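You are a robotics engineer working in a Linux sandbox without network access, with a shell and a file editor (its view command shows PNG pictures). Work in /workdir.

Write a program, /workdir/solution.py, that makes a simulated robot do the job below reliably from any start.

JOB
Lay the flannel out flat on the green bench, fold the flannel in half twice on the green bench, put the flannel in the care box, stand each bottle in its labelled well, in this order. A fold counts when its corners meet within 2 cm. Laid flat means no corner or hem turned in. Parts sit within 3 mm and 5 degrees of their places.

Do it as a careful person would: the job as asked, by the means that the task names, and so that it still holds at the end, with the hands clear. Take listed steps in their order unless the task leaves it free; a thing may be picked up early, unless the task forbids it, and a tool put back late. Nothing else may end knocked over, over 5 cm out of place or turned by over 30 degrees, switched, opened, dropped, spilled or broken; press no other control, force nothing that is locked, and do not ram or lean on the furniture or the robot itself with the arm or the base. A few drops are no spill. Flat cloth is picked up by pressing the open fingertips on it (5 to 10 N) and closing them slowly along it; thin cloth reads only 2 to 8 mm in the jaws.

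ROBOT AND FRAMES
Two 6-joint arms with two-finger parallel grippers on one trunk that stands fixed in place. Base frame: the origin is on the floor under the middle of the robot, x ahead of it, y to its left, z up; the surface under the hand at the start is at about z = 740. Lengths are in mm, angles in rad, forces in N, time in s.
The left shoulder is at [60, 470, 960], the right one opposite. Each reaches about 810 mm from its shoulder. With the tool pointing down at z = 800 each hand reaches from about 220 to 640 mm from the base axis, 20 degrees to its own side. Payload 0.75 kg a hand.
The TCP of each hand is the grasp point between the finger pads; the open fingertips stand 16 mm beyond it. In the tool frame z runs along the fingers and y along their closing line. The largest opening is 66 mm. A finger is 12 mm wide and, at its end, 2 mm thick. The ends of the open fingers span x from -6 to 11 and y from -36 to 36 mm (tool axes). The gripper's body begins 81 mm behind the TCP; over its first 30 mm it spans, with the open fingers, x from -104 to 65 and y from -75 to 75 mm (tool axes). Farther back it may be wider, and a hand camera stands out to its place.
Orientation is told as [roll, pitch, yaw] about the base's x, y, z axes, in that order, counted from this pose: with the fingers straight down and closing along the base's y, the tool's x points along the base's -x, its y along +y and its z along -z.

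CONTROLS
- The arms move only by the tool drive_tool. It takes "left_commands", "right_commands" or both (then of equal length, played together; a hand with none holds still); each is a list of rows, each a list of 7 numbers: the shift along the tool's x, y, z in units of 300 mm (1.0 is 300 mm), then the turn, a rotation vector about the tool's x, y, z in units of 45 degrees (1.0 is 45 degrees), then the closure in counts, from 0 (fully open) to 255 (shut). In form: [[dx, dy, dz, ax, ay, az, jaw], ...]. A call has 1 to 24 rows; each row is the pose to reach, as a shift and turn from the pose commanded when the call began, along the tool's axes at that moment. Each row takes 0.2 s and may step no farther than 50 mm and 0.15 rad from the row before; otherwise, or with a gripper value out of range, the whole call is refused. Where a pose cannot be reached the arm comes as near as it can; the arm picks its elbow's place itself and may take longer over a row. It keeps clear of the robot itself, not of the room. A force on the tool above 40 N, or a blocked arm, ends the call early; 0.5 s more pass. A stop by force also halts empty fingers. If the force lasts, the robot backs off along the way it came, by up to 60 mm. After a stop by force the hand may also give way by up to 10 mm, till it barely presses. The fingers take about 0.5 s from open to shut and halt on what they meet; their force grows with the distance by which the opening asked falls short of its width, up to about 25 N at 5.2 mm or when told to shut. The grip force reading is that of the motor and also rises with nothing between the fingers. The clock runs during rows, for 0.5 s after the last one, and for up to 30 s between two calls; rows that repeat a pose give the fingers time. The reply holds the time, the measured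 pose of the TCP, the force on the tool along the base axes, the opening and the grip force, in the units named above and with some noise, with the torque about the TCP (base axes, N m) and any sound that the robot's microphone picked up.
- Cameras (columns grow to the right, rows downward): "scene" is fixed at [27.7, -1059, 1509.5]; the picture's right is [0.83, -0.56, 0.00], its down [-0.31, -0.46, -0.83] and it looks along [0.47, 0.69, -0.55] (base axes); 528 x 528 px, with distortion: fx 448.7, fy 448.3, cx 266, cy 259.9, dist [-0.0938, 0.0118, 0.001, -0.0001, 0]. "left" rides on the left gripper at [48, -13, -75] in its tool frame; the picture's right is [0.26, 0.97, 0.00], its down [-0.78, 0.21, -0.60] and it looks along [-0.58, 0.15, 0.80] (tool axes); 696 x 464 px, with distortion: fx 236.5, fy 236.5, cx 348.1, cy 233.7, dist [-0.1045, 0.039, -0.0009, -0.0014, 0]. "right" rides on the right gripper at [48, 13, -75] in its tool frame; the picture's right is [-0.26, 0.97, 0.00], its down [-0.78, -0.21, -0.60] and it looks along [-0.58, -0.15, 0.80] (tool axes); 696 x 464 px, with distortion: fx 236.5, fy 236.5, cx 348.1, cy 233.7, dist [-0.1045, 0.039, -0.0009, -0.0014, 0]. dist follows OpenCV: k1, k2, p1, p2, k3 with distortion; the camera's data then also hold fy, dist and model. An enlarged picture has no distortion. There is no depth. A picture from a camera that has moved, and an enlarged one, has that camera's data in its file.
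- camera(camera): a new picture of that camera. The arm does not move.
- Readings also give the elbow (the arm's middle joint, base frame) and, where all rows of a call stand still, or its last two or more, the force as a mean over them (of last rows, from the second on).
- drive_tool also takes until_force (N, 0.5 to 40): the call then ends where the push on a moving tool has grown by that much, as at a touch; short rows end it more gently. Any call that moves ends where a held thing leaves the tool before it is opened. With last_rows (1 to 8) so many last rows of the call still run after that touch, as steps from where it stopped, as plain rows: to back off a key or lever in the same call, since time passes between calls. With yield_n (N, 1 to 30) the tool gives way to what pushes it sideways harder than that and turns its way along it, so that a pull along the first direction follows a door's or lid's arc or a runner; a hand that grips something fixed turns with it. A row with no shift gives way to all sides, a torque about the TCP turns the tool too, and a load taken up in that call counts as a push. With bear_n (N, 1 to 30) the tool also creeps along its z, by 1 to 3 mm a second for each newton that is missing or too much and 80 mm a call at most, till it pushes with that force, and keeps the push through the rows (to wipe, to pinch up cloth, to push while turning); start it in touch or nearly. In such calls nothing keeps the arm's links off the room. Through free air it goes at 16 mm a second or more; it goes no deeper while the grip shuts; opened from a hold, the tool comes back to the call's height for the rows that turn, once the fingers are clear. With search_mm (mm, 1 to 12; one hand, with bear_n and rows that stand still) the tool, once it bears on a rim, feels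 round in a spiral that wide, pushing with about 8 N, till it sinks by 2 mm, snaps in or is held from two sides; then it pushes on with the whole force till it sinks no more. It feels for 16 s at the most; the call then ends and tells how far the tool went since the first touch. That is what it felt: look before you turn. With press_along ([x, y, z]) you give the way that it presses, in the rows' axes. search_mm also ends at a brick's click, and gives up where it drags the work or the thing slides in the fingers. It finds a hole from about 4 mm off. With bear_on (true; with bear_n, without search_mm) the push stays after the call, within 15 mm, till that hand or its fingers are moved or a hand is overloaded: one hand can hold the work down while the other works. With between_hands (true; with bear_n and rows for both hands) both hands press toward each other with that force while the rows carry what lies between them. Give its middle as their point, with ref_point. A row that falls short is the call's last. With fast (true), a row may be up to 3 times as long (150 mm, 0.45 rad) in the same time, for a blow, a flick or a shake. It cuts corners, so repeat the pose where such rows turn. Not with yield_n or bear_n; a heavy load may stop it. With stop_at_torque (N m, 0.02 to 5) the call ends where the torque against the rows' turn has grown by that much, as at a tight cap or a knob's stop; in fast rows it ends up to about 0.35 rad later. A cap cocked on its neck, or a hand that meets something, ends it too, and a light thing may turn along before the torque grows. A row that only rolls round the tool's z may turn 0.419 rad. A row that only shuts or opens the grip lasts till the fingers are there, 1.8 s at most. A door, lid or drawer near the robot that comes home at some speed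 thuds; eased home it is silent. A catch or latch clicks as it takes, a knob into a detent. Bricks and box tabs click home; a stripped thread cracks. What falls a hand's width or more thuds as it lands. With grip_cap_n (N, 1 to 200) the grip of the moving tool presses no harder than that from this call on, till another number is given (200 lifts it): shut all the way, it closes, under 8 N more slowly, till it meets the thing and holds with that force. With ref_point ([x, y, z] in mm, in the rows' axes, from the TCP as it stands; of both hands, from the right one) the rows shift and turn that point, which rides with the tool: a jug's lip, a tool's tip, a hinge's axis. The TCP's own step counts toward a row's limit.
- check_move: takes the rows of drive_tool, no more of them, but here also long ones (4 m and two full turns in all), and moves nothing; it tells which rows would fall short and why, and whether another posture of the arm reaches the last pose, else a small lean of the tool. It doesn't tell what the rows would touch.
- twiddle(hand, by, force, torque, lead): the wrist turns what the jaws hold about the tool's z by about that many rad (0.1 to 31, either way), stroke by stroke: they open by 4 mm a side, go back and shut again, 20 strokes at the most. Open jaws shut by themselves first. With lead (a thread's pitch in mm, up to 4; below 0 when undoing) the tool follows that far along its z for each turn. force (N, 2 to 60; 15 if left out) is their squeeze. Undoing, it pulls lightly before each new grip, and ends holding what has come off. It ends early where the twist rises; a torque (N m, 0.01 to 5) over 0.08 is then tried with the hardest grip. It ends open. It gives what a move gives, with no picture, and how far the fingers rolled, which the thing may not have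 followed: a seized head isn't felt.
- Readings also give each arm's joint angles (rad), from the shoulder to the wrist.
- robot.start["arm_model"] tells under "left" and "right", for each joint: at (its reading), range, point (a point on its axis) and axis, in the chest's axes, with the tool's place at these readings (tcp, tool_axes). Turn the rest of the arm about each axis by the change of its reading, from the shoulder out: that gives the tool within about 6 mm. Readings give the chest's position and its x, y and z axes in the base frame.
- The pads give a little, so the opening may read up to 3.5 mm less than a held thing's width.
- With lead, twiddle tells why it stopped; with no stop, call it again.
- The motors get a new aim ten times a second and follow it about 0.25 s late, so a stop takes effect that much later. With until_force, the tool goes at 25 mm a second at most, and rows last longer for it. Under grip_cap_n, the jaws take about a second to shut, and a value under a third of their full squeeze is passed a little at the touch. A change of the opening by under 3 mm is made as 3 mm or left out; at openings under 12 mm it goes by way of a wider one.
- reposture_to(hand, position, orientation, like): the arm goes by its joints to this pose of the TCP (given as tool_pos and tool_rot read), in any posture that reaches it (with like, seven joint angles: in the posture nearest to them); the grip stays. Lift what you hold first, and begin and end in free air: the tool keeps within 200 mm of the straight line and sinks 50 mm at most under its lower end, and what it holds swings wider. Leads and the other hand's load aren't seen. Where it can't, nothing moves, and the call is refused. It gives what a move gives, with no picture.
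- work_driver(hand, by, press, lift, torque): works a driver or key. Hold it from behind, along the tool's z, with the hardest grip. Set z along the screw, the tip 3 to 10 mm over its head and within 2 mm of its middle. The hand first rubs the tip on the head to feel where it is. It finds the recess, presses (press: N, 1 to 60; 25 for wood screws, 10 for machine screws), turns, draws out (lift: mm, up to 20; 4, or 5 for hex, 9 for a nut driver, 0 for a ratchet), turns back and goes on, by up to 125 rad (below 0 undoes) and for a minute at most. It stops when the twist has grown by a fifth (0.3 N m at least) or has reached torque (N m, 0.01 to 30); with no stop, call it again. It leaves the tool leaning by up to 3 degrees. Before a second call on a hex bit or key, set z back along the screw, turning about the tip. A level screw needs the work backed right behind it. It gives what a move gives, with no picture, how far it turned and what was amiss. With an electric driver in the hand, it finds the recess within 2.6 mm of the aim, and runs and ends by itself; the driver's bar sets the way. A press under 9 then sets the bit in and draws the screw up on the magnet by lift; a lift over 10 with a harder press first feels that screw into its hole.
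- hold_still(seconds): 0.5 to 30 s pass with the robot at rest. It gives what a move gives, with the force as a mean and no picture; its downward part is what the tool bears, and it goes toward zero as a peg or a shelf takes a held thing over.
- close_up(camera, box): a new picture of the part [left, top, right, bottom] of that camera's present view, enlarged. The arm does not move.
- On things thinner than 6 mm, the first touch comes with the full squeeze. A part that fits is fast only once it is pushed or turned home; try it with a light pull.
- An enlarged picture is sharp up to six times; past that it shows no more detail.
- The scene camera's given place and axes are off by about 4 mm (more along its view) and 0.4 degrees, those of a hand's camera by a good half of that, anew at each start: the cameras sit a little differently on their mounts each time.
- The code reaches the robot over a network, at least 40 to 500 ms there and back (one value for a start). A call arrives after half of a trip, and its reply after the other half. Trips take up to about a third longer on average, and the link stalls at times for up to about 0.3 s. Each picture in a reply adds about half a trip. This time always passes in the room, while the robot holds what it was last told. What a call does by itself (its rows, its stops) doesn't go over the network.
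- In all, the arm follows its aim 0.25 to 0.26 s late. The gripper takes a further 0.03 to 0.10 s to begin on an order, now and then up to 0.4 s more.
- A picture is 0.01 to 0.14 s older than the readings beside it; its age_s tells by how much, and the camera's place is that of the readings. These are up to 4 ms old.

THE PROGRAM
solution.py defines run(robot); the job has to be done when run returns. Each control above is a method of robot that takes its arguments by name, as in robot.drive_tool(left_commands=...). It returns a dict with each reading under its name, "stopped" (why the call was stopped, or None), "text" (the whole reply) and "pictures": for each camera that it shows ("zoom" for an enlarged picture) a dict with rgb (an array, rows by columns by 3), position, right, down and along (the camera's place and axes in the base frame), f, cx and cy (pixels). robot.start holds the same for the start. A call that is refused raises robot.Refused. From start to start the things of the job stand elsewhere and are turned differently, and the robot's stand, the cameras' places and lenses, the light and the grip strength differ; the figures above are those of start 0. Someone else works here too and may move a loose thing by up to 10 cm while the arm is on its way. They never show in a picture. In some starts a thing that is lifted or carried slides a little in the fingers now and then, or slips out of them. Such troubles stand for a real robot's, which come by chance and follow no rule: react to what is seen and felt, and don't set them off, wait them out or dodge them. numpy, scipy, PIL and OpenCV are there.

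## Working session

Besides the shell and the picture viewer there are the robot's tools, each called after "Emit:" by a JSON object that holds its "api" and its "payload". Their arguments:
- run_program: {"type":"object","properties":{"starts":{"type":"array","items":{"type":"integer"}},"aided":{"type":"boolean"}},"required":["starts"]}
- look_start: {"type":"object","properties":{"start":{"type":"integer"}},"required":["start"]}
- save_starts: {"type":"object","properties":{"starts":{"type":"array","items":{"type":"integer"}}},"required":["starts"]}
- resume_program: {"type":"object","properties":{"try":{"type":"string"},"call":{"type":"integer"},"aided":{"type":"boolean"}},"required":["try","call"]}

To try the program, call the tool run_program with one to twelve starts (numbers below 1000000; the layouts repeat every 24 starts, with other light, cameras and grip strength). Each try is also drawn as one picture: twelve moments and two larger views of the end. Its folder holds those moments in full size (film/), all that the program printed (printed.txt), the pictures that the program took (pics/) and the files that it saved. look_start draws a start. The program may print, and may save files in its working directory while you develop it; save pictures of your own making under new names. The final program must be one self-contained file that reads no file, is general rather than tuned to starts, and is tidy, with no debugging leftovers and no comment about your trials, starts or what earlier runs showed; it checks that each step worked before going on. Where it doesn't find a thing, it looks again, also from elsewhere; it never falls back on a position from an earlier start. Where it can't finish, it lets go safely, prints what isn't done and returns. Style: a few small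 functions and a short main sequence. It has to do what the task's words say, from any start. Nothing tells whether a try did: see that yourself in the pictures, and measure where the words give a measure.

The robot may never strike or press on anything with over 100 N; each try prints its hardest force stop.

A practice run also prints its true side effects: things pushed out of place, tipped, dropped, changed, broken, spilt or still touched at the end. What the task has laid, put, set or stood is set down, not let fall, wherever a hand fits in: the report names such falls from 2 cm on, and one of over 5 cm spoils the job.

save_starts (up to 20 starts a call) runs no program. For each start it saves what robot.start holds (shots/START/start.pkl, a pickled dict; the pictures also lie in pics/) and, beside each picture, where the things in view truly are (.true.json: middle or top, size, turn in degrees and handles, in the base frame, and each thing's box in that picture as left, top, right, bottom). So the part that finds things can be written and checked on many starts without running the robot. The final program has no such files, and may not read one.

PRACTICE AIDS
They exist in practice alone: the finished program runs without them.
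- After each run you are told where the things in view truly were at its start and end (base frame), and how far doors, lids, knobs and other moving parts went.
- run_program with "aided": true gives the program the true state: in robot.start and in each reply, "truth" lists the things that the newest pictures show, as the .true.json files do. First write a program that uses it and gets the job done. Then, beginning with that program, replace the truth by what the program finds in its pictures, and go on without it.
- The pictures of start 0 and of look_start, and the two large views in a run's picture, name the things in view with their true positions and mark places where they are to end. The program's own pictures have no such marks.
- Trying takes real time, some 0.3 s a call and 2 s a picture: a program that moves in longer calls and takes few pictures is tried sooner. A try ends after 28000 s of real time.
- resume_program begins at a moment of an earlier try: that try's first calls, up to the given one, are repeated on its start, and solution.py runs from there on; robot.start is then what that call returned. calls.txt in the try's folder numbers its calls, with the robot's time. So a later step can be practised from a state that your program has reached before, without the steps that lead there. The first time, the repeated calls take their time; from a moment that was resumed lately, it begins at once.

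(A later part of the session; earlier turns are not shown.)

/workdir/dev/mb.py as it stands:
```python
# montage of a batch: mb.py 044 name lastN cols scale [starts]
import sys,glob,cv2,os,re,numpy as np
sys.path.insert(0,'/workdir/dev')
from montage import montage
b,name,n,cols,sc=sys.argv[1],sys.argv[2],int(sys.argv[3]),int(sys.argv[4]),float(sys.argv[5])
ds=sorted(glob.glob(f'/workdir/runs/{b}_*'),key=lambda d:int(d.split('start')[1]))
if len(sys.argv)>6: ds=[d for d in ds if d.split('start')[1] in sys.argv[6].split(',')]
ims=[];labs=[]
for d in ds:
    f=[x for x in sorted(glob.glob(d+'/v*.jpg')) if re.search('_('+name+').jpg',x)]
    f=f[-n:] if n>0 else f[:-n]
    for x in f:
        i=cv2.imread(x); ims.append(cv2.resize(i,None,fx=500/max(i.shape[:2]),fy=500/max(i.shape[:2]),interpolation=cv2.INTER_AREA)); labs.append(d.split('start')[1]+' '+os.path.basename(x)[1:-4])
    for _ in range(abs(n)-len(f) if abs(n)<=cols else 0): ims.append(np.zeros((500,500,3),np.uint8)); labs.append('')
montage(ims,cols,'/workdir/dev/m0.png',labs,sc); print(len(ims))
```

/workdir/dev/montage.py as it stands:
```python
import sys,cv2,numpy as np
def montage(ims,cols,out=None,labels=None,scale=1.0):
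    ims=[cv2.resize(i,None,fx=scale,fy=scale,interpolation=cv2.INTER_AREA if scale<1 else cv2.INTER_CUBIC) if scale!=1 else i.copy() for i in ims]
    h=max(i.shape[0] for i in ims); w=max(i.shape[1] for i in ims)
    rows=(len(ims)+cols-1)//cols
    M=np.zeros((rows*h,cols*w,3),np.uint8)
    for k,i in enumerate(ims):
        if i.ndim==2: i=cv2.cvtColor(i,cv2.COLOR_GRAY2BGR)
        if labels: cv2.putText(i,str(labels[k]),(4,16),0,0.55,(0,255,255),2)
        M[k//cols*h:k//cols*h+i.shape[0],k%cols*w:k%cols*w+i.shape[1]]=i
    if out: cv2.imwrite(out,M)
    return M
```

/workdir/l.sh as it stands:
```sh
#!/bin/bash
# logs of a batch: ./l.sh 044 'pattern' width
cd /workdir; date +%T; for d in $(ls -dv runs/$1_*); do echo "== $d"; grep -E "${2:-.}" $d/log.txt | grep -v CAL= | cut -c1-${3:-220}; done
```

```bash
cd /workdir && ./l.sh 059 . 190; python3 dev/mb.py 059 'held|well|end' -10 10 0.3
```

```text
17:30:41
== runs/059_start3
[61 t=70 r=65] bottles {'oil': ([626.0, -497.0], 2), 'polish': ([719.0, -464.0], 2)}
[64 t=73 r=68] box [ 368.9 -443. ] -0.001 [368.0, -444.0, 744.0]
[67 t=75 r=71] well oil [  57.3 -131.7   26. ] clear 0.59
[69 t=78 r=75] fit oil err [-0.5  1.1] contrast 0.92 top 90.0
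[71 t=79 r=76] fit oil err [-0.1  1.5] contrast 0.91 top 90.0
[77 t=86 r=81] fit oil err [-1.   1.8] contrast 0.83 top 30
[77 t=86 r=81] picked oil held [ 0.6  0.  32.7] tilt 0.04 gap 26.3
[80 t=90 r=86] well oil [  58.8 -131.    26. ] clear 0.81
[87 t=99 r=94] lowered to 17.0 {} [2.7, -2.0, 4.3]
[88 t=117 r=111] lowered to 8.9 {'search_mm': 4} [9.7, 1.6, 7.9]
[90 t=121 r=113] DONE oil {'name': 'oil bottle', 'centre': [426.0, -574.0, 789.0], 'size': [28.0, 28.0, 90.0], 'yaw': -49.0, 'tilt': 0, 'foot_top_z': [744.0, 834.0]}
[96 t=125 r=118] bottles {'polish': ([719.0, -464.0], 2)}
[98 t=128 r=120] fit polish err [0.9 0.9] contrast 0.80 top 102.0
[100 t=129 r=122] fit polish err [-0.2  1.2] contrast 0.81 top 102.0
[110 t=140 r=130] fit polish err [0.1 1.1] contrast 1.00 top 30
[110 t=140 r=130] picked polish held [31.1  0.  38.4] tilt 0.52 gap 34.6
[114 t=148 r=135] lowered to -0.5 {} [-4.7, -0.8, 6.3]
[122 t=156 r=142] bottles {'polish': ([548.0, -446.0], 4)}
[125 t=158 r=145] box [ 369.4 -441.9] 0.002 [368.0, -443.0, 744.0]
[128 t=161 r=147] well polish [ -52.7 -131.3   26. ] clear 0.69
[130 t=163 r=149] fit polish err [-1.   1.1] contrast 0.86 top 102.0
[132 t=164 r=151] fit polish err [-1.5  2.1] contrast 0.94 top 102.0
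[141 t=174 r=156] fit polish err [-0.7  1.1] contrast 0.83 top 30
[141 t=174 r=156] picked polish held [-4.2  0.  45.6] tilt 0.01 gap 34.5
[144 t=178 r=159] well polish [ -51.2 -131.2   26. ] clear 0.70
[151 t=186 r=165] lowered to 25.5 {} [0.1, -0.4, 8.1]
[152 t=205 r=179] STOP stopped in row 12 (right hand): it sank and bears again, or is held from two sides; the commanded pose is now the measured one
[152 t=205 r=179] lowered to 3.8 {'search_mm': 4} [-1.9, 0.1, 2.3]
[154 t=209 r=181] DONE polish {'name': 'polish bottle', 'centre': [318.0, -574.0, 795.0], 'size': [36.0, 36.0, 102.0], 'yaw': -143.0, 'tilt': 0, 'foot_top_z': [744.0, 846.0]}
== runs/059_start10
[61 t=74 r=67] bottles {'oil': ([652.0, -319.0], 3), 'polish': ([760.0, -349.0], 7)}
[64 t=76 r=70] box [ 468.2 -347.8] 0.001 [468.0, -344.0, 744.0]
[67 t=79 r=73] well oil [  58.7 -131.7   26. ] clear 0.51
[69 t=82 r=76] fit oil err [-1.1 -4.7] contrast 0.88 top 90.0
[71 t=83 r=78] fit oil err [-1.1 -4.2] contrast 0.93 top 90.0
[78 t=91 r=83] fit oil err [-1.4 -3.9] contrast 0.90 top 30
[78 t=91 r=83] picked oil held [ 9.8 -0.  30.4] tilt 0.23 gap 26.7
[81 t=95 r=88] well oil [  57.5 -131.5   26. ] clear 0.71
[88 t=104 r=97] lowered to 25.6 {} [-0.9, 0.1, 8.7]
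[89 t=121 r=118] lowered to 23.9 {'search_mm': 4} [10.3, 0.3, 7.3]
[96 t=129 r=125] lowered to 24.6 {} [0.9, -0.5, 6.7]
[97 t=145 r=139] STOP stopped in row 12 (right hand): it sank and bears again, or is held from two sides; the commanded pose is now the measured one
[97 t=145 r=139] lowered to 3.4 {'search_mm': 8} [-3.2, 0.0, 1.6]
[99 t=149 r=141] DONE oil {'name': 'oil bottle', 'centre': [520.0, -489.0, 789.0], 'size': [28.0, 28.0, 90.0], 'yaw': 152.0, 'tilt': 0, 'foot_top_z': [744.0, 834.0]}
[105 t=153 r=146] bottles {'polish': ([760.0, -349.0], 7)}
[107 t=156 r=148] fit polish err [-1.3 -5.4] contrast 0.33 top 102.0
[107 t=156 r=148] TROUBLE the polish bottle is no longer where it was
[115 t=165 r=155] bottles {'polish': ([760.0, -349.0], 7)}
[117 t=168 r=157] fit polish err [-2.9 -5.6] contrast 0.34 top 102.0
[117 t=168 r=157] TROUBLE the polish bottle is no longer where it was
[125 t=177 r=163] bottles {'polish': ([760.0, -349.0], 7)}
[127 t=180 r=165] fit polish err [-0.6 -5.3] contrast 0.45 top 102.0
[129 t=181 r=166] fit polish err [-0.1 -5.5] contrast 0.45 top 102.0
[133 t=185 r=168] WRIST right [0.173, 0.955, 0.0, 1.145, -0.093, 0.115, 0.087] [748.3, -351.4, 814.3]
[135 t=189 r=170] WRIST right [0.175, 1.007, 0.0, 1.073, -0.037, 0.119, 0.024] [758.4, -347.7, 806.4]
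[136 t=189 r=171] fit polish err [-0.2 -4.3] contrast 1.00 top 30
[136 t=189 r=171] picked polish held [52.1 -0.  21.4] tilt 0.93 gap 34.5
[140 t=198 r=176] lowered to -0.4 {} [-7.2, -1.0, 7.5]
[148 t=207 r=183] bottles {'polish': ([652.0, -448.0], 3)}
[151 t=209 r=185] box [ 467.1 -359. ] -0.046 [467.0, -355.0, 744.0]
[154 t=211 r=187] well polish [ -51.7 -131.3   26. ] clear 0.65
[156 t=214 r=190] fit polish err [-1.6 -5. ] contrast 0.97 top 102.0
[158 t=216 r=191] fit polish err [-1.6 -4.8] contrast 0.97 top 102.0
[167 t=225 r=196] fit polish err [-1.7 -3.9] contrast 0.98 top 30
[167 t=225 r=196] picked polish held [ 6.8 -0.  44.2] tilt 0.15 gap 34.8
[174 t=234 r=204] well polish [ -52. -131.   26.] clear 0.49
[181 t=243 r=210] lowered to 25.9 {} [-3.7, -0.1, 4.1]
[182 t=258 r=228] STOP stopped in row 12 (right hand): it sank and bears again, or is held from two sides; the commanded pose is now the measured one
[182 t=258 r=228] lowered to 4.5 {'search_mm': 4} [0.9, -0.4, 0.7]
[184 t=262 r=230] DONE polish {'name': 'polish bottle', 'centre': [407.0, -480.0, 795.0], 'size': [36.0, 36.0, 102.0], 'yaw': -85.0, 'tilt': 0, 'foot_top_z': [744.0, 846.0]}
== runs/059_start15
[61 t=93 r=77] bottles {'oil': ([582.0, -60.0], 1), 'polish': ([570.0, -372.0], 2)}
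[64 t=96 r=80] box [ 366.2 -245.9] 0.0 [368.0, -244.0, 744.0]
[67 t=100 r=83] well polish [ -53.  -131.2   26. ] clear 0.65
[69 t=104 r=86] fit polish err [-5.  -2.2] contrast 0.84 top 102.0
[71 t=105 r=87] fit polish err [-5.5 -1.7] contrast 0.95 top 102.0
[78 t=115 r=95] fit polish err [-4.9 -1.2] contrast 0.82 top 30
[78 t=115 r=95] picked polish held [ 0.6  0.  47.8] tilt 0.00 gap 34.6
[81 t=120 r=100] well polish [ -53.3 -131.3   26. ] clear 0.64
[88 t=132 r=109] lowered to 25.5 {} [-2.0, -0.9, 7.6]
[89 t=149 r=123] lowered to 21.4 {'search_mm': 4} [-4.1, -1.0, 5.0]
[96 t=159 r=132] lowered to 24.0 {} [-1.4, 0.9, 9.9]
[97 t=176 r=146] STOP stopped in row 12 (right hand): it sank and bears again, or is held from two sides; the commanded pose is now the measured one
[97 t=176 r=146] lowered to 7.7 {'search_mm': 8} [-1.0, 0.0, -0.8]
[99 t=181 r=149] DONE polish {'name': 'polish bottle', 'centre': [319.0, -374.0, 795.0], 'size': [36.0, 36.0, 102.0], 'yaw': 169.0, 'tilt': 0, 'foot_top_z': [744.0, 846.0]}
[105 t=186 r=155] bottles {'oil': ([582.0, -60.0], 1)}
[107 t=191 r=157] fit oil err [-2.9 -1.9] contrast 0.90 top 90.0
[109 t=193 r=159] fit oil err [-2.7 -1.9] contrast 0.95 top 90.0
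[118 t=205 r=165] fit oil err [-2.9 -2.1] contrast 0.84 top 30
[118 t=205 r=165] picked oil held [21.1  0.  24.4] tilt 0.55 gap 26.7
[122 t=216 r=172] lowered to -1.1 {} [-2.3, -1.0, 7.4]
[130 t=225 r=179] bottles {'oil': ([546.0, -450.0], 2)}
[133 t=229 r=182] box [ 368. -245.] 0.007 [370.0, -243.0, 744.0]
[136 t=232 r=184] well oil [  57.  -131.2   26. ] clear 0.62
[138 t=236 r=187] fit oil err [-4.7 -1.1] contrast 0.88 top 90.0
[140 t=238 r=189] fit oil err [-4.4 -0.6] contrast 0.91 top 90.0
[145 t=246 r=193] fit oil err [-4.8 -1.3] contrast 0.70 top 30
[145 t=246 r=193] picked oil held [-0.2  0.  33.4] tilt 0.00 gap 26.4
[148 t=250 r=197] well oil [  56.5 -131.5   26. ] clear 0.79
[155 t=262 r=205] lowered to 25.4 {} [-0.5, -0.4, 6.7]
[156 t=279 r=222] lowered to 21.3 {'search_mm': 4} [-0.9, 0.0, 8.3]
[163 t=289 r=231] lowered to 21.6 {} [-2.2, 0.2, 8.3]
[164 t=306 r=247] lowered to 12.8 {'search_mm': 8} [3.7, 3.8, -0.7]
[164 t=306 r=247] TROUBLE the oil bottle does not go into its well
[184 t=331 r=270] bottles {'oil': ([432.0, -360.0], 17)}
[187 t=334 r=273] box [ 379.1 -242.5] 0.03 [381.0, -240.0, 744.0]
[190 t=338 r=277] well oil [ -30.9 -127.7   26. ] clear 0.38
[192 t=341 r=279] fit oil err [-5.9  4.8] contrast 0.04 top 90.0
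[192 t=341 r=279] TROUBLE the oil bottle is no longer where it was
[212 t=366 r=301] bottles {'oil': ([432.0, -357.0], 19)}
[215 t=370 r=305] box [ 379.3 -242.5] 0.03 [381.0, -240.0, 744.0]
[218 t=373 r=308] well oil [ -31.2 -127.8   26. ] clear 0.38
[220 t=377 r=310] fit oil err [ 7.8 17.4] contrast 0.01 top 90.0
[220 t=377 r=310] TROUBLE the oil bottle is no longer where it was
[231 t=391 r=323] bottles {'oil': ([432.0, -360.0], 17)}
[234 t=394 r=326] box [ 379.1 -242.5] 0.03 [381.0, -240.0, 744.0]
[237 t=397 r=329] well oil [ -30.5 -127.6   26. ] clear 0.38
[239 t=401 r=331] fit oil err [ 5.1 12. ] contrast 0.01 top 90.0
[239 t=401 r=331] TROUBLE the oil bottle is no longer where it was
== runs/059_start23
[61 t=100 r=82] bottles {'oil': ([637.0, -233.0], 1), 'polish': ([532.0, -305.0], 5)}
[64 t=104 r=85] box [ 368.2 -344.1] -0.001 [368.0, -344.0, 744.0]
[67 t=108 r=89] well polish [ -52.3 -131.3   26. ] clear 0.56
[69 t=112 r=92] fit polish err [-2.6 -1.5] contrast 0.76 top 102.0
[71 t=114 r=94] fit polish err [-2.1 -0.8] contrast 0.92 top 102.0
[76 t=121 r=99] fit polish err [-0.8 -0.5] contrast 0.87 top 30
[76 t=121 r=99] picked polish held [-1.9  0.  45.6] tilt 0.00 gap 34.3
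[79 t=126 r=104] well polish [ -50.2 -130.7   26. ] clear 0.53
[86 t=138 r=115] lowered to 25.7 {} [-1.7, 0.5, 8.3]
[87 t=154 r=134] STOP stopped in row 12 (right hand): it sank and bears again, or is held from two sides; the commanded pose is now the measured one
[87 t=154 r=134] lowered to 4.1 {'search_mm': 4} [-1.6, -0.6, 0.2]
[89 t=159 r=138] DONE polish {'name': 'polish bottle', 'centre': [324.0, -481.0, 795.0], 'size': [36.0, 36.0, 102.0], 'yaw': 83.0, 'tilt': 0, 'foot_top_z': [744.0, 846.0]}
[95 t=164 r=145] bottles {'oil': ([637.0, -233.0], 1)}
[97 t=169 r=147] fit oil err [-1.9 -0.7] contrast 0.92 top 90.0
[99 t=171 r=149] fit oil err [-1.6 -0.5] contrast 0.95 top 90.0
[109 t=185 r=157] fit oil err [-0.9 -0.7] contrast 0.99 top 30
[109 t=185 r=157] picked oil held [16.6  0.  32.3] tilt 0.32 gap 26.2
[116 t=198 r=165] lowered to -0.4 {} [-3.4, -0.3, 6.3]
[124 t=208 r=173] bottles {'oil': ([550.0, -446.0], 2)}
[127 t=212 r=176] box [ 372.9 -349.4] 0.018 [373.0, -349.0, 744.0]
[130 t=216 r=179] well oil [  57.8 -131.8   26. ] clear 0.55
[132 t=220 r=181] fit oil err [-1.9 -0.5] contrast 0.86 top 90.0
[134 t=222 r=182] fit oil err [-1.7  0. ] contrast 0.90 top 90.0
[139 t=230 r=187] fit oil err [-1.7  0.3] contrast 0.73 top 30
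[139 t=230 r=187] picked oil held [-1.9  0.  33.4] tilt 0.00 gap 26.2
[142 t=234 r=190] well oil [  58.8 -131.    26. ] clear 0.77
[149 t=246 r=198] lowered to 25.7 {} [-1.6, -0.3, 9.3]
[150 t=263 r=214] lowered to 24.9 {'search_mm': 4} [4.0, 0.3, 11.6]
[157 t=273 r=223] lowered to 24.9 {} [0.0, -0.1, 6.0]
[158 t=289 r=239] STOP stopped in row 12 (right hand): it sank and bears again, or is held from two sides; the commanded pose is now the measured one
[158 t=289 r=239] lowered to 4.0 {'search_mm': 8} [2.5, 0.5, 2.5]
[160 t=294 r=242] DONE oil {'name': 'oil bottle', 'centre': [437.0, -492.0, 789.0], 'size': [28.0, 28.0, 90.0], 'yaw': 34.0, 'tilt': 0, 'foot_top_z': [744.0, 834.0]}
40
```

View /workdir/dev/m0.png

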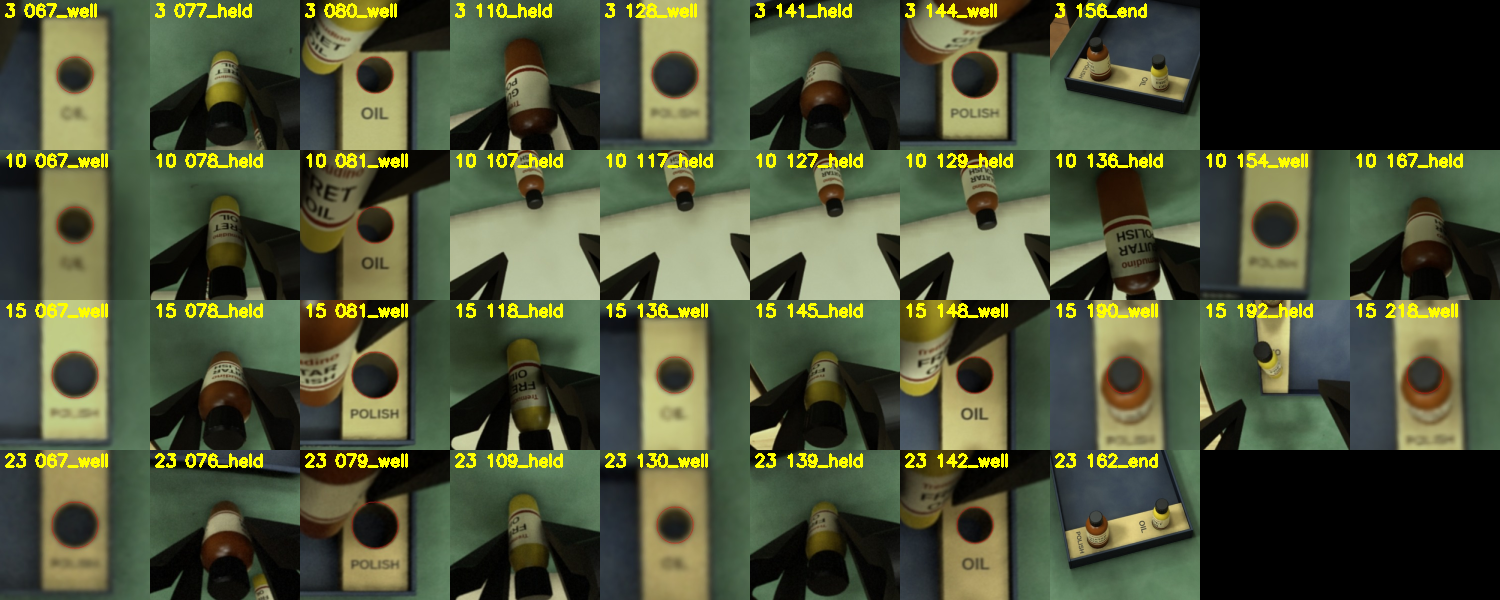

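```bash
cd /workdir; cat b.sh; wc -l src/*.py; cat src/core.py
```

```text
#!/bin/bash
cd /workdir; cat src/core.py $(for f in "${@:1:$#-1}"; do echo src/$f.py; done) src/dbg.py dev/${@: -1}.py > solution.py; python3 -m py_compile solution.py
  181 src/bottles.py
  426 src/cloth.py
  508 src/core.py
  116 src/dbg.py
 1231 total
"""Lay the flannel flat, fold it twice, put it in the care box and stand the bottles in their wells."""
import copy
import math

import cv2
import numpy as np
from scipy.optimize import least_squares
from scipy.spatial.transform import Rotation

# The robot (mm, rad).
HANDS = ("left", "right")
SIDE = {"left": 1, "right": -1}
OTHER = {"left": "right", "right": "left"}
SHOULDER = {hand: np.array([60.0, 470.0 * SIDE[hand], 960.0]) for hand in HANDS}
UPPER_ARM, FOREARM, HAND_LENGTH, TIP, OPEN = 305.9, 300.0, 199.7, 16.0, 66.0
WRIST_REACH, LOWEST_RISE, LEAST_BEND = 566.0, 0.38, 0.15
HAND_BALLS = np.array([[0, 0, -22, 22], [0, 0, -65, 40], [0, 48, -120, 36], [0, -48, -120, 36], [48, 0, -100, 22],
                       [-50, 0, -135, 36], [-100, 0, -125, 38], [0, 0, -165, 42]], float)
FINGER_BALLS = np.array([[0, 38, -12, 12], [0, -38, -12, 12], [0, 45, -50, 18], [0, -45, -50, 18]], float)
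FINGERS_DOWN = np.diag([-1.0, 1.0, -1.0])
AHEAD, LEFT, UP = np.eye(3)
STILL = np.zeros(3)

# The things (mm); places on the box count from the middle of its compartment.
TOP = 740.0
BENCH_HALF = np.array([297.0, 547.0])
BENCH_COLOUR = np.array([85.0, 115.0, 85.0])
BOX_CORNERS = np.array([[108.0, 109, 0], [-108, 109, 0], [-108, -161, 0], [108, -161, 0]])
BOX_HEIGHT, STRIP, WELLS = 32.0, 26.0, -130.5  # the heights of its walls and of the strip with the wells, and the strip's y
BOTTLES = {"oil": (14.0, 90.0, 1.05), "polish": (18.0, 102.0, 1.8)}  # radius, height, red over green
CLOTH = 300.0
NEAR = 290.0  # the nearest x at which the hands have room to work
ROUNDS = 14


class Trouble(Exception):
    """A step has not worked."""


# ---------------------------------------------------------------- geometry

def vec(*parts):
    return np.array(parts, float)


def norm(v):
    return np.linalg.norm(v, axis=-1)


def unit(v):
    return v / np.maximum(norm(v), 1e-9)[..., None]


def level(v):
    return unit(v * [1, 1, 0])


def at_height(point, height):
    return vec(point[0], point[1], TOP + height)


def turn(rotvec):
    return Rotation.from_rotvec(rotvec).as_matrix()


def turn_between(old, new):
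    return Rotation.from_matrix(new @ old.T).as_rotvec()


def bearing(v):
    return math.atan2(v[1], v[0])


def toward(angle):
    return vec(math.cos(angle), math.sin(angle), 0)


def facing(yaw, tilt=0.0):
    """Tool axes with the fingers leaning by tilt toward yaw; they close along a level line."""
    return turn(UP * yaw) @ turn(vec(0, -tilt, 0)) @ FINGERS_DOWN


def tilt_of(axes):
    return math.acos(min(-axes[2, 2], 1))


def arm_slopes(to_wrist):
    """The angles at which the upper arm and the forearm rise."""
    span, slope = min(norm(to_wrist), UPPER_ARM + FOREARM - 1), math.atan2(to_wrist[2], norm(to_wrist[:2]))
    return (slope + math.acos((UPPER_ARM ** 2 + span ** 2 - FOREARM ** 2) / (2 * UPPER_ARM * span)),
            slope - math.acos((FOREARM ** 2 + span ** 2 - UPPER_ARM ** 2) / (2 * FOREARM * span)))


def overreach(hand, tip, axes):
    """By about how many mm the arm is too short for this pose, if the wrist is to stay bent downward."""
    to_wrist = tip - (HAND_LENGTH + TIP) * axes[:, 2] - SHOULDER[hand]
    upper, fore = arm_slopes(to_wrist)
    bend = fore - math.atan2(axes[2, 2], axes[:, 2] @ level(to_wrist))
    return max(norm(to_wrist) - WRIST_REACH, 250 * (LOWEST_RISE - upper), 150 * (LEAST_BEND - bend), 0)


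def reaches(hand, tip, axes):
    return overreach(hand, tip, axes) == 0


def reaching(hand, tip, spin=0.0, tilt=0.0):
    """A pose with the fingertips at tip, leaning no more than the arm's length asks for."""
    yaw = bearing(tip - SHOULDER[hand]) + spin
    return tip, min((facing(yaw, t) for t in np.arange(tilt, 1.5, 0.02)), key=lambda axes: overreach(hand, tip, axes))


def leaned(hand, tip, axes):
    """The pose, with its fingers swung away from the shoulder as far as the arm's length asks for."""
    about = np.cross(level(tip - SHOULDER[hand]), UP)
    options = turn(np.outer(np.arange(0, 1.4, 0.02), about)) @ axes
    return tip, min(options, key=lambda option: overreach(hand, tip, option))


def joint_lines(hand, tcp, axes):
    """Direction of, and a point on, each joint's axis with the tool at this pose."""
    shoulder, wrist = SHOULDER[hand], tcp - HAND_LENGTH * axes[:, 2]
    ahead = toward(bearing(wrist - shoulder))
    across = np.cross(UP, ahead)
    slope = arm_slopes(wrist - shoulder)[0]
    elbow = shoulder + UPPER_ARM * (ahead * math.cos(slope) + UP * math.sin(slope))
    forearm = unit(wrist - elbow)
    bend = unit(np.cross(forearm, axes[:, 2]))
    bend *= 1 if bend @ across >= 0 else -1
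    return (np.array([UP, across, across, forearm, bend, axes[:, 2]]),
            np.array([shoulder, shoulder, elbow, wrist, wrist, wrist]))


def balls(hand, tip, axes):
    """Middles and radii of balls that cover the hand and the forearm."""
    elbow, wrist = joint_lines(hand, tip - TIP * axes[:, 2], axes)[1][2:4]
    return (np.vstack([tip + HAND_BALLS[:, :3] @ axes.T, np.linspace(wrist, elbow, 5)]),
            np.r_[HAND_BALLS[:, 3], [42] * 5])


def room_between(one, other):
    return (norm(one[0][:, None] - other[0]) - one[1][:, None] - other[1]).min()


def true_pose(lines, tcp, axes, error):
    """Where the tool is, given its read pose and the offsets of the joints (0-5) and stand (6-11)."""
    directions, points = lines
    turns = turn(np.vstack([error[9:12], directions * error[:6, None]]))
    for rotation, point in zip(turns[::-1], [*points[::-1], points[0]]):
        tcp, axes = point + rotation @ (tcp - point), rotation @ axes
    return tcp + error[6:9], axes


# ---------------------------------------------------------------- pictures

class View:
    """A picture, with its colours scaled to the bench's green, and its camera."""

    def __init__(self, picture, gain):
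        self.position = vec(*picture["position"])
        self.axes = np.array([picture["right"], picture["down"], picture["along"]], float)
        self.focal = vec(picture["f"], picture.get("fy", picture["f"]))
        self.centre = vec(picture["cx"], picture["cy"])
        self.dist = vec(*picture.get("dist", [0] * 5))
        rgb = cv2.GaussianBlur(picture["rgb"].astype(np.float32), (0, 0), 0.7)
        green = (rgb[..., 1] > 1.08 * np.maximum(rgb[..., 0], rgb[..., 2])) & (rgb[..., 1] > 35)
        self.gain = BENCH_COLOUR / np.median(rgb[green], 0) if green.mean() > 0.03 else gain
        self.rgb = rgb * self.gain.astype(np.float32)

    def moved(self, rotation, position):
        view = copy.copy(self)
        view.axes, view.position = self.axes @ rotation.T, position
        return view

    def project(self, points):
        local = (points - self.position) @ self.axes.T
        depth = np.maximum(local[..., 2], 1e-3)
        x, y = local[..., 0] / depth, local[..., 1] / depth
        k1, k2, p1, p2, k3 = self.dist
        r2 = np.minimum(x * x + y * y, 6)
        radial = 1 + r2 * (k1 + r2 * (k2 + r2 * k3))
        bent = np.stack([x * radial + 2 * p1 * x * y + p2 * (r2 + 2 * x * x),
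                         y * radial + 2 * p2 * x * y + p1 * (r2 + 2 * y * y)], -1)
        return np.clip(self.centre + self.focal * bent, -1e4, 1e4)

    def rays(self, pixels):
        bent = ((pixels - self.centre) / self.focal).reshape(-1, 1, 2)
        flat = cv2.undistortPointsIter(bent, np.eye(3), self.dist, None, None, (3, 30, 1e-7))
        return unit(np.c_[flat[:, 0], np.ones(len(flat))] @ self.axes)

    def colours(self, pixels):
        """Colours at a 2-D array of pixels; black outside the picture."""
        return cv2.remap(self.rgb, pixels.astype(np.float32), None, cv2.INTER_LINEAR)

    def from_above(self, points):
        return self.colours(self.project(points))


def is_green(rgb):
    return (rgb[..., 1] > 1.15 * np.maximum(rgb[..., 0], rgb[..., 2])) & (rgb[..., 1] > 22)


def is_blue(rgb):
    return (rgb[..., 2] > 1.12 * rgb[..., 0]) & (rgb[..., 2] > 0.95 * rgb[..., 1]) & (rgb[..., 2] > 12)


def is_warm(rgb):
    return (rgb[..., 0] > 0.92 * rgb[..., 1]) & (rgb[..., 0] > 1.15 * rgb[..., 2]) & (rgb[..., 1] > 30)


def is_orange(rgb):
    return (rgb[..., 0] > 1.25 * rgb[..., 1]) & (rgb[..., 0] > 1.6 * rgb[..., 2]) & (rgb[..., 0] > 30)


def grid(middle, half, step, height=0.0):
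    """Points of a level plane, as rows along x and columns along y."""
    xs, ys = (np.arange(-h, h + step / 2, step) for h in np.broadcast_to(half, 2))
    return np.stack(np.meshgrid(middle[0] + xs, middle[1] + ys, [TOP + height], indexing="ij"), -1)[:, :, 0]


# ---------------------------------------------------------------- the robot

class Rig:
    """The robot and what is known of its errors. A pose is the fingertips' place and the tool's axes."""

    def __init__(self, robot):
        self.robot, self.reading = robot, robot.start
        self.gap = {hand: OPEN if robot.start[hand + "_finger_gap"] > 12 else 0.0 for hand in HANDS}
        self.error = {"left": np.zeros(18), "right": np.zeros(18), "scene": np.zeros(6)}
        self.gain = {camera: np.ones(3) for camera in self.error}
        self.scene = self.picture("scene")
        self.bench = self.box = None

    def read(self, hand):
        axes = Rotation.from_euler("xyz", self.reading[hand + "_tool_rot"]).as_matrix() @ FINGERS_DOWN
        return vec(*self.reading[hand + "_tool_pos"]), axes

    def corrected(self, hand, tcp, axes):
        tcp, axes = true_pose(joint_lines(hand, tcp, axes), tcp, axes, self.error[hand])
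        return tcp + TIP * axes[:, 2], axes

    def pose(self, hand):
        return self.corrected(hand, *self.read(hand))

    def tip(self, hand):
        return self.pose(hand)[0]

    def as_read(self, hand, tip, axes):
        """The reading at which the fingertips truly have this pose."""
        tcp, read_axes = tip - TIP * axes[:, 2], axes
        for _ in range(3):
            got_tip, got_axes = self.corrected(hand, tcp, read_axes)
            tcp, read_axes = tcp + tip - got_tip, axes @ got_axes.T @ read_axes
        return tcp, read_axes

    def drive(self, shifts, may_stop=False, **options):
        """One call. shifts: for each hand, rows of (shift, turn, gap) in the base's axes."""
        commands = {}
        for hand, rows in shifts.items():
            axes = self.read(hand)[1]
            commands[hand + "_commands"] = [
                np.r_[shift @ axes / 300, rotvec @ axes / (math.pi / 4), 255 * (1 - gap / OPEN)].tolist()
                for shift, rotvec, gap in rows]
            self.gap[hand] = rows[-1][2]
        try:
            self.reading = self.robot.drive_tool(**commands, **options)
        except self.robot.Refused as refusal:
            raise Trouble(f"a move was refused: {refusal}") from None
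        if self.reading["stopped"] and not may_stop:
            raise Trouble(self.reading["stopped"])
        return self.reading["stopped"]

    def move(self, paths, step=42.0, ease=1, **options):
        """Takes each hand through its list of poses, the hands keeping in step.

        Speed changes are spread over ease rows; five rows keep a hanging cloth from swinging."""
        poses = {hand: [self.read(hand)] for hand in paths}
        for k in range(max(map(len, paths.values()))):
            legs = {}
            for hand, path in paths.items():
                (tcp, axes), goal = poses[hand][-1], self.as_read(hand, *path[min(k, len(path) - 1)])
                legs[hand] = tcp, axes, goal[0] - tcp, turn_between(axes, goal[1])
            count = max(math.ceil(max(norm(leg[2]) / step, norm(leg[3]) / 0.12, 1)) for leg in legs.values())
            for hand, (tcp, axes, shift, rotvec) in legs.items():
                poses[hand] += [(tcp + shift * f, turn(rotvec * f) @ axes) for f in np.arange(1, count + 1) / count]
        total = len(poses[hand]) - 1
        size = math.ceil(total / math.ceil(total / (25 - ease)))
        for first in range(0, total, size):
            shifts = {}
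            for hand, path in poses.items():
                tcp, axes = path[first]
                rows = np.array([np.r_[p - tcp, turn_between(axes, a)] for p, a in path[first:first + size + 1]])
                rows = np.pad(rows, ((ease - 1, ease - 1), (0, 0)), "edge")
                rows = [rows[k:k + ease].mean(0) for k in range(1, len(rows) - ease + 1)]
                shifts[hand] = [(row[:3], row[3:], self.gap[hand]) for row in rows]
            if self.drive(shifts, **options):
                return True
        return False

    def settle(self, goals, within=1.5, angle=0.012):
        """Brings the hands to these poses, making up for the sag and friction of the joints."""
        for _ in range(5):
            off = {hand: [goal] for hand, goal in goals.items()
                   if norm(goal[0] - self.tip(hand)) > within or norm(turn_between(self.pose(hand)[1], goal[1])) > angle}
            if not off:
                break
            self.move(off)

    def unwind(self, hand):
        """Turns a wrist that has flipped over back to its usual posture; the hand must be empty and in free air."""
        joints = self.reading[hand + "_joint angles"]
        if abs(joints[4]) > 1.9 or joints[5] < 0 or abs(joints[6]) > 2.9:
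            way = toward(-SIDE[hand] * np.clip(joints[0], -0.8, 0.8))
            tcp, axes = self.as_read(hand, *reaching(hand, SHOULDER[hand] + 350 * way + 80 * UP))
            try:
                self.reading = self.robot.reposture_to(
                    hand=hand, position=tcp.tolist(), like=[*joints[:4], 0.0, 1.5, 0.0],
                    orientation=Rotation.from_matrix(axes @ FINGERS_DOWN).as_euler("xyz").tolist())
            except self.robot.Refused as refusal:
                raise Trouble(f"the {hand} wrist cannot be turned back: {refusal}") from None

    def grip(self, hands, gap):
        self.drive({hand: [(STILL, STILL, gap)] * 2 for hand in hands})

    def opening(self, hand):
        return self.reading[hand + "_finger_gap"]

    def bear(self, shifts, force, **options):
        """Plays these rows with the hands pressing down."""
        down = unit(sum(-UP @ self.read(hand)[1] for hand in shifts))
        return self.drive(shifts, may_stop=True, bear_n=force, press_along=down.tolist(), **options)

    def picture(self, camera, box=None):
        if box is None:
            picture = self.robot.camera(camera=camera)["pictures"][camera]
        else:
            picture = self.robot.close_up(camera=camera, box=[int(b) for b in box])["pictures"]["zoom"]
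        view = View(picture, self.gain[camera])
        view.camera, self.gain[camera] = camera, view.gain
        if camera in HANDS:
            view.tool = self.read(camera)
            view.lines = joint_lines(camera, *view.tool)
        return view

    def look(self, camera, box=None):
        return placed(self.picture(camera, box), self.error[camera])

    def enlarged(self, point, radius):
        """The scene camera's picture of a ball, without corrections."""
        half = np.clip(radius * self.scene.focal[0] / norm(point - self.scene.position), 44, 260)
        middle = np.clip(self.scene.project(point), half, np.array(self.scene.rgb.shape[1::-1]) - 1 - half)
        return self.picture("scene", [*(middle - half), *(middle + half)])

    def look_at(self, point, radius):
        return placed(self.enlarged(point, radius), self.error["scene"])


def placed(view, error):
    """The view with its camera where it truly is; a hand's error ends with that of its camera's mount."""
    if view.camera == "scene":
        return view.moved(turn(error[:3]), view.position + error[3:6])
    tcp, axes = view.tool
    true_tcp, true_axes = true_pose(view.lines, tcp, axes, error)
    return view.moved(true_axes @ turn(error[15:18]) @ axes.T,
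                      true_tcp + true_axes @ ((view.position - tcp) @ axes + error[12:15]))


# ---------------------------------------------------------------- the bench, the box and the calibration

def on_box(box, points):
    """Base-frame places of points given on the box, whose place is (x, y, yaw)."""
    return at_height(box, 0) + points @ turn(UP * box[2]).T


def borders(bench, box, eye):
    """Points along the borders of the green as seen from eye, the way to the green, and which are the box's."""
    points, normals, of_box = [], [], []
    signs = np.array([[1, 1], [1, -1], [-1, -1], [-1, 1]])
    for corners, boxed in ((np.c_[bench + signs * BENCH_HALF, [TOP] * 4], False), (on_box(box, BOX_CORNERS), True)):
        for a, b in zip(corners, np.roll(corners, -1, 0)):
            normal = unit(np.cross(b - a, UP))
            line = a + np.outer(np.linspace(0.05, 0.95, 16 if boxed else 36), b - a)
            points.append(line + UP * BOX_HEIGHT * (boxed and (eye - a) @ normal < 0))
            normals += [normal] * len(line)
            of_box += [boxed] * len(line)
    return np.vstack(points), np.array(normals), np.array(of_box)


def find_borders(view, points, normals, of_box, window):
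    """Looks across each expected border for the step into green: its pixel, its normal, whether it shows."""
    pixels = view.project(points)
    along = unit(view.project(points + np.cross(normals, UP)) - pixels)
    across = np.c_[along[:, 1], -along[:, 0]]
    across *= np.sign(((view.project(points + normals) - pixels) * across).sum(1))[:, None]
    steps = np.arange(-window - 3, window + 3.1, 0.5)
    rgb = view.colours(pixels[:, None] + across[:, None] * steps[:, None])
    greenness = np.maximum(rgb[..., 1] - np.maximum(rgb[..., 0], rgb[..., 2]), -12)
    slope = greenness[:, 7:-5] - greenness[:, 5:-7]
    other = np.where(of_box[:, None], is_blue(rgb), is_warm(rgb))
    likely = is_green(rgb)[:, 11:-1] & (other[:, 1:-11] | other[:, 3:-9])
    slope_at = slope * cv2.dilate(likely.astype(np.uint8), np.ones((1, 7)))
    best = np.clip(slope_at.argmax(1), 1, slope.shape[1] - 2)
    before, peak, after = (slope[np.arange(len(best)), best + k] for k in (-1, 0, 1))
    fraction = np.clip(0.5 * (before - after) / (before - 2 * peak + after - 1e-6), -1, 1)
    shows = (slope_at.max(1) > 4) & (best == slope_at.argmax(1)) & ((points - view.position) @ view.axes[2] > 30)
    shows &= (pixels > 8).all(1) & (pixels < np.array(view.rgb.shape[1::-1]) - 8).all(1)
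    return pixels + across * (steps[best + 6] + 0.5 * fraction)[:, None], across, shows


def fit_borders(views, model, guess, spread, windows):
    """Finds the values at which model(view, values) = (placed view, border points...) fits the pictures."""
    values = guess
    for window in windows:
        seen = []
        for view in views:
            camera, outline = model(view, values)
            seen.append(find_borders(camera, *outline, window))

        def misfit(trial):
            parts = []
            for view, (pixels, across, shows) in zip(views, seen):
                camera, outline = model(view, trial)
                parts.append(((camera.project(outline[0][shows]) - pixels[shows]) * across[shows]).sum(1))
            return np.concatenate([*parts, (trial - guess) / spread * max(window / 4, 2)])

        fit = least_squares(misfit, values, x_scale=spread, loss="soft_l1", f_scale=window / 6, max_nfev=6)
        values = fit.x
    rest = np.abs(fit.fun[:-len(guess)])
    return values, np.median(rest) if len(rest) > 25 else np.inf


def best_place(points, score, size):
    """The middle of the rectangle of this size (in cells) that holds the greatest score."""
    total = cv2.boxFilter(score.astype(np.float32), -1, (size[1], size[0]), borderType=cv2.BORDER_CONSTANT)
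    return points[np.unravel_index(total.argmax(), total.shape)], total.max()


def rough_box(view, bench):
    points = grid(bench, BENCH_HALF, 4, BOX_HEIGHT / 2)
    rgb = view.from_above(points)
    place, share = best_place(points, 1.0 * (is_blue(rgb) & (rgb[..., 2] > 1.25 * rgb[..., 0])) - is_green(rgb), (54, 54))
    if share < 0.15:
        raise Trouble("the care box is not to be seen")
    return vec(place[0], place[1], 0)


def find_bench(rig):
    """Finds the bench and the box, and with them where the scene camera truly is."""
    view = rig.picture("scene")
    points = grid(vec(550, 0), (500, 1000), 4)
    rgb = view.from_above(points)
    place, share = best_place(points, 1.0 * is_green(rgb) - (is_warm(rgb) & (rgb[..., 1] > 70)), (148, 273))
    if share < 0.25:
        raise Trouble("the green bench is not to be seen")
    views = [rig.enlarged(place + vec(0, y, 0), 400) for y in (-290, 290)]

    def model(view, values):
        return placed(view, values), borders(values[6:8], values[8:], view.position)

    guess = np.r_[np.zeros(6), place[:2], rough_box(view, place)]
    spread = vec(*[0.007] * 3, *[4] * 3, *[30] * 4, 0.1)
    values, rest = fit_borders(views, model, guess, spread, (20, 12, 6, 4, 3))
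    if rest > 0.8:
        raise Trouble("the borders of the bench do not fit the picture")
    rig.error["scene"], rig.bench, rig.box = values[:6], values[6:8], values[8:]


def parked(rig, hand):
    """A drawn-back pose in which the arm hides least of the bench from the scene camera."""
    eye = rig.scene.position
    sights = unit(grid(vec(480, -70), (220, 450), 55).reshape(-1, 3) - eye)
    poses = [(SHOULDER[hand] + 250 * toward(-SIDE[hand] * yaw) + vec(0, 0, 60), facing(-SIDE[hand] * yaw, 0.2))
             for yaw in (0.0, 0.5, -0.5, 1.0, -1.0, -1.4)]

    def hidden(pose):
        wrist = joint_lines(hand, *pose)[1][3]
        parts = np.linspace(wrist, pose[0], 4) - eye
        return (norm(np.cross(sights[:, None], parts)).min(1) < 110).sum()

    return min(poses, key=hidden)


def park(rig, hands=HANDS):
    """Lifts the hands clear of the things on the bench and draws them back."""
    paths = {}
    for hand in hands:
        tip, axes = rig.pose(hand)
        paths[hand] = [(tip + max(TOP + 150 - tip[2], 0) * unit(UP - 0.5 * axes[:, 2]), axes), parked(rig, hand)]
    rig.move(paths)


def calibrate(rig, hand):
    """Shows the hand's camera the bench from several postures and works out the arm's errors."""
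    views = []
    for yaw, reach, height, tilt, spin in ((0.1, 300, 330, 0.1, 0.0), (0.2, 400, 240, 0.0, 1.4),
                                           (0.55, 420, 170, 0.1, 0.9), (0.8, 620, 210, 0.65, 0.0),
                                           (0.8, 430, 190, 0.1, -0.7), (0.5, 380, 280, 0.0, -1.4),
                                           (0.3, 560, 200, 0.5, -0.3), (0.7, 270, 340, 0.7, 0.0)):
        tip = at_height(SHOULDER[hand] + reach * toward(-SIDE[hand] * yaw), height)
        rig.move({hand: [reaching(hand, tip, -SIDE[hand] * spin, tilt)]})
        rig.grip([hand], OPEN)
        views.append(rig.picture(hand))
    park(rig, [hand])
    outlines = {id(view): borders(rig.bench, rig.box, view.position) for view in views}
    spread = np.repeat([0.04, 0.05, 6, 0.005, 2.5, 0.005], 3)
    rig.error[hand], rest = fit_borders(views, lambda view, values: (placed(view, values), outlines[id(view)]),
                                        np.zeros(18), spread, (30, 18, 10, 6, 4, 3))
    if rest > 0.8:
        raise Trouble(f"the {hand} hand's pictures do not fit the bench")
```

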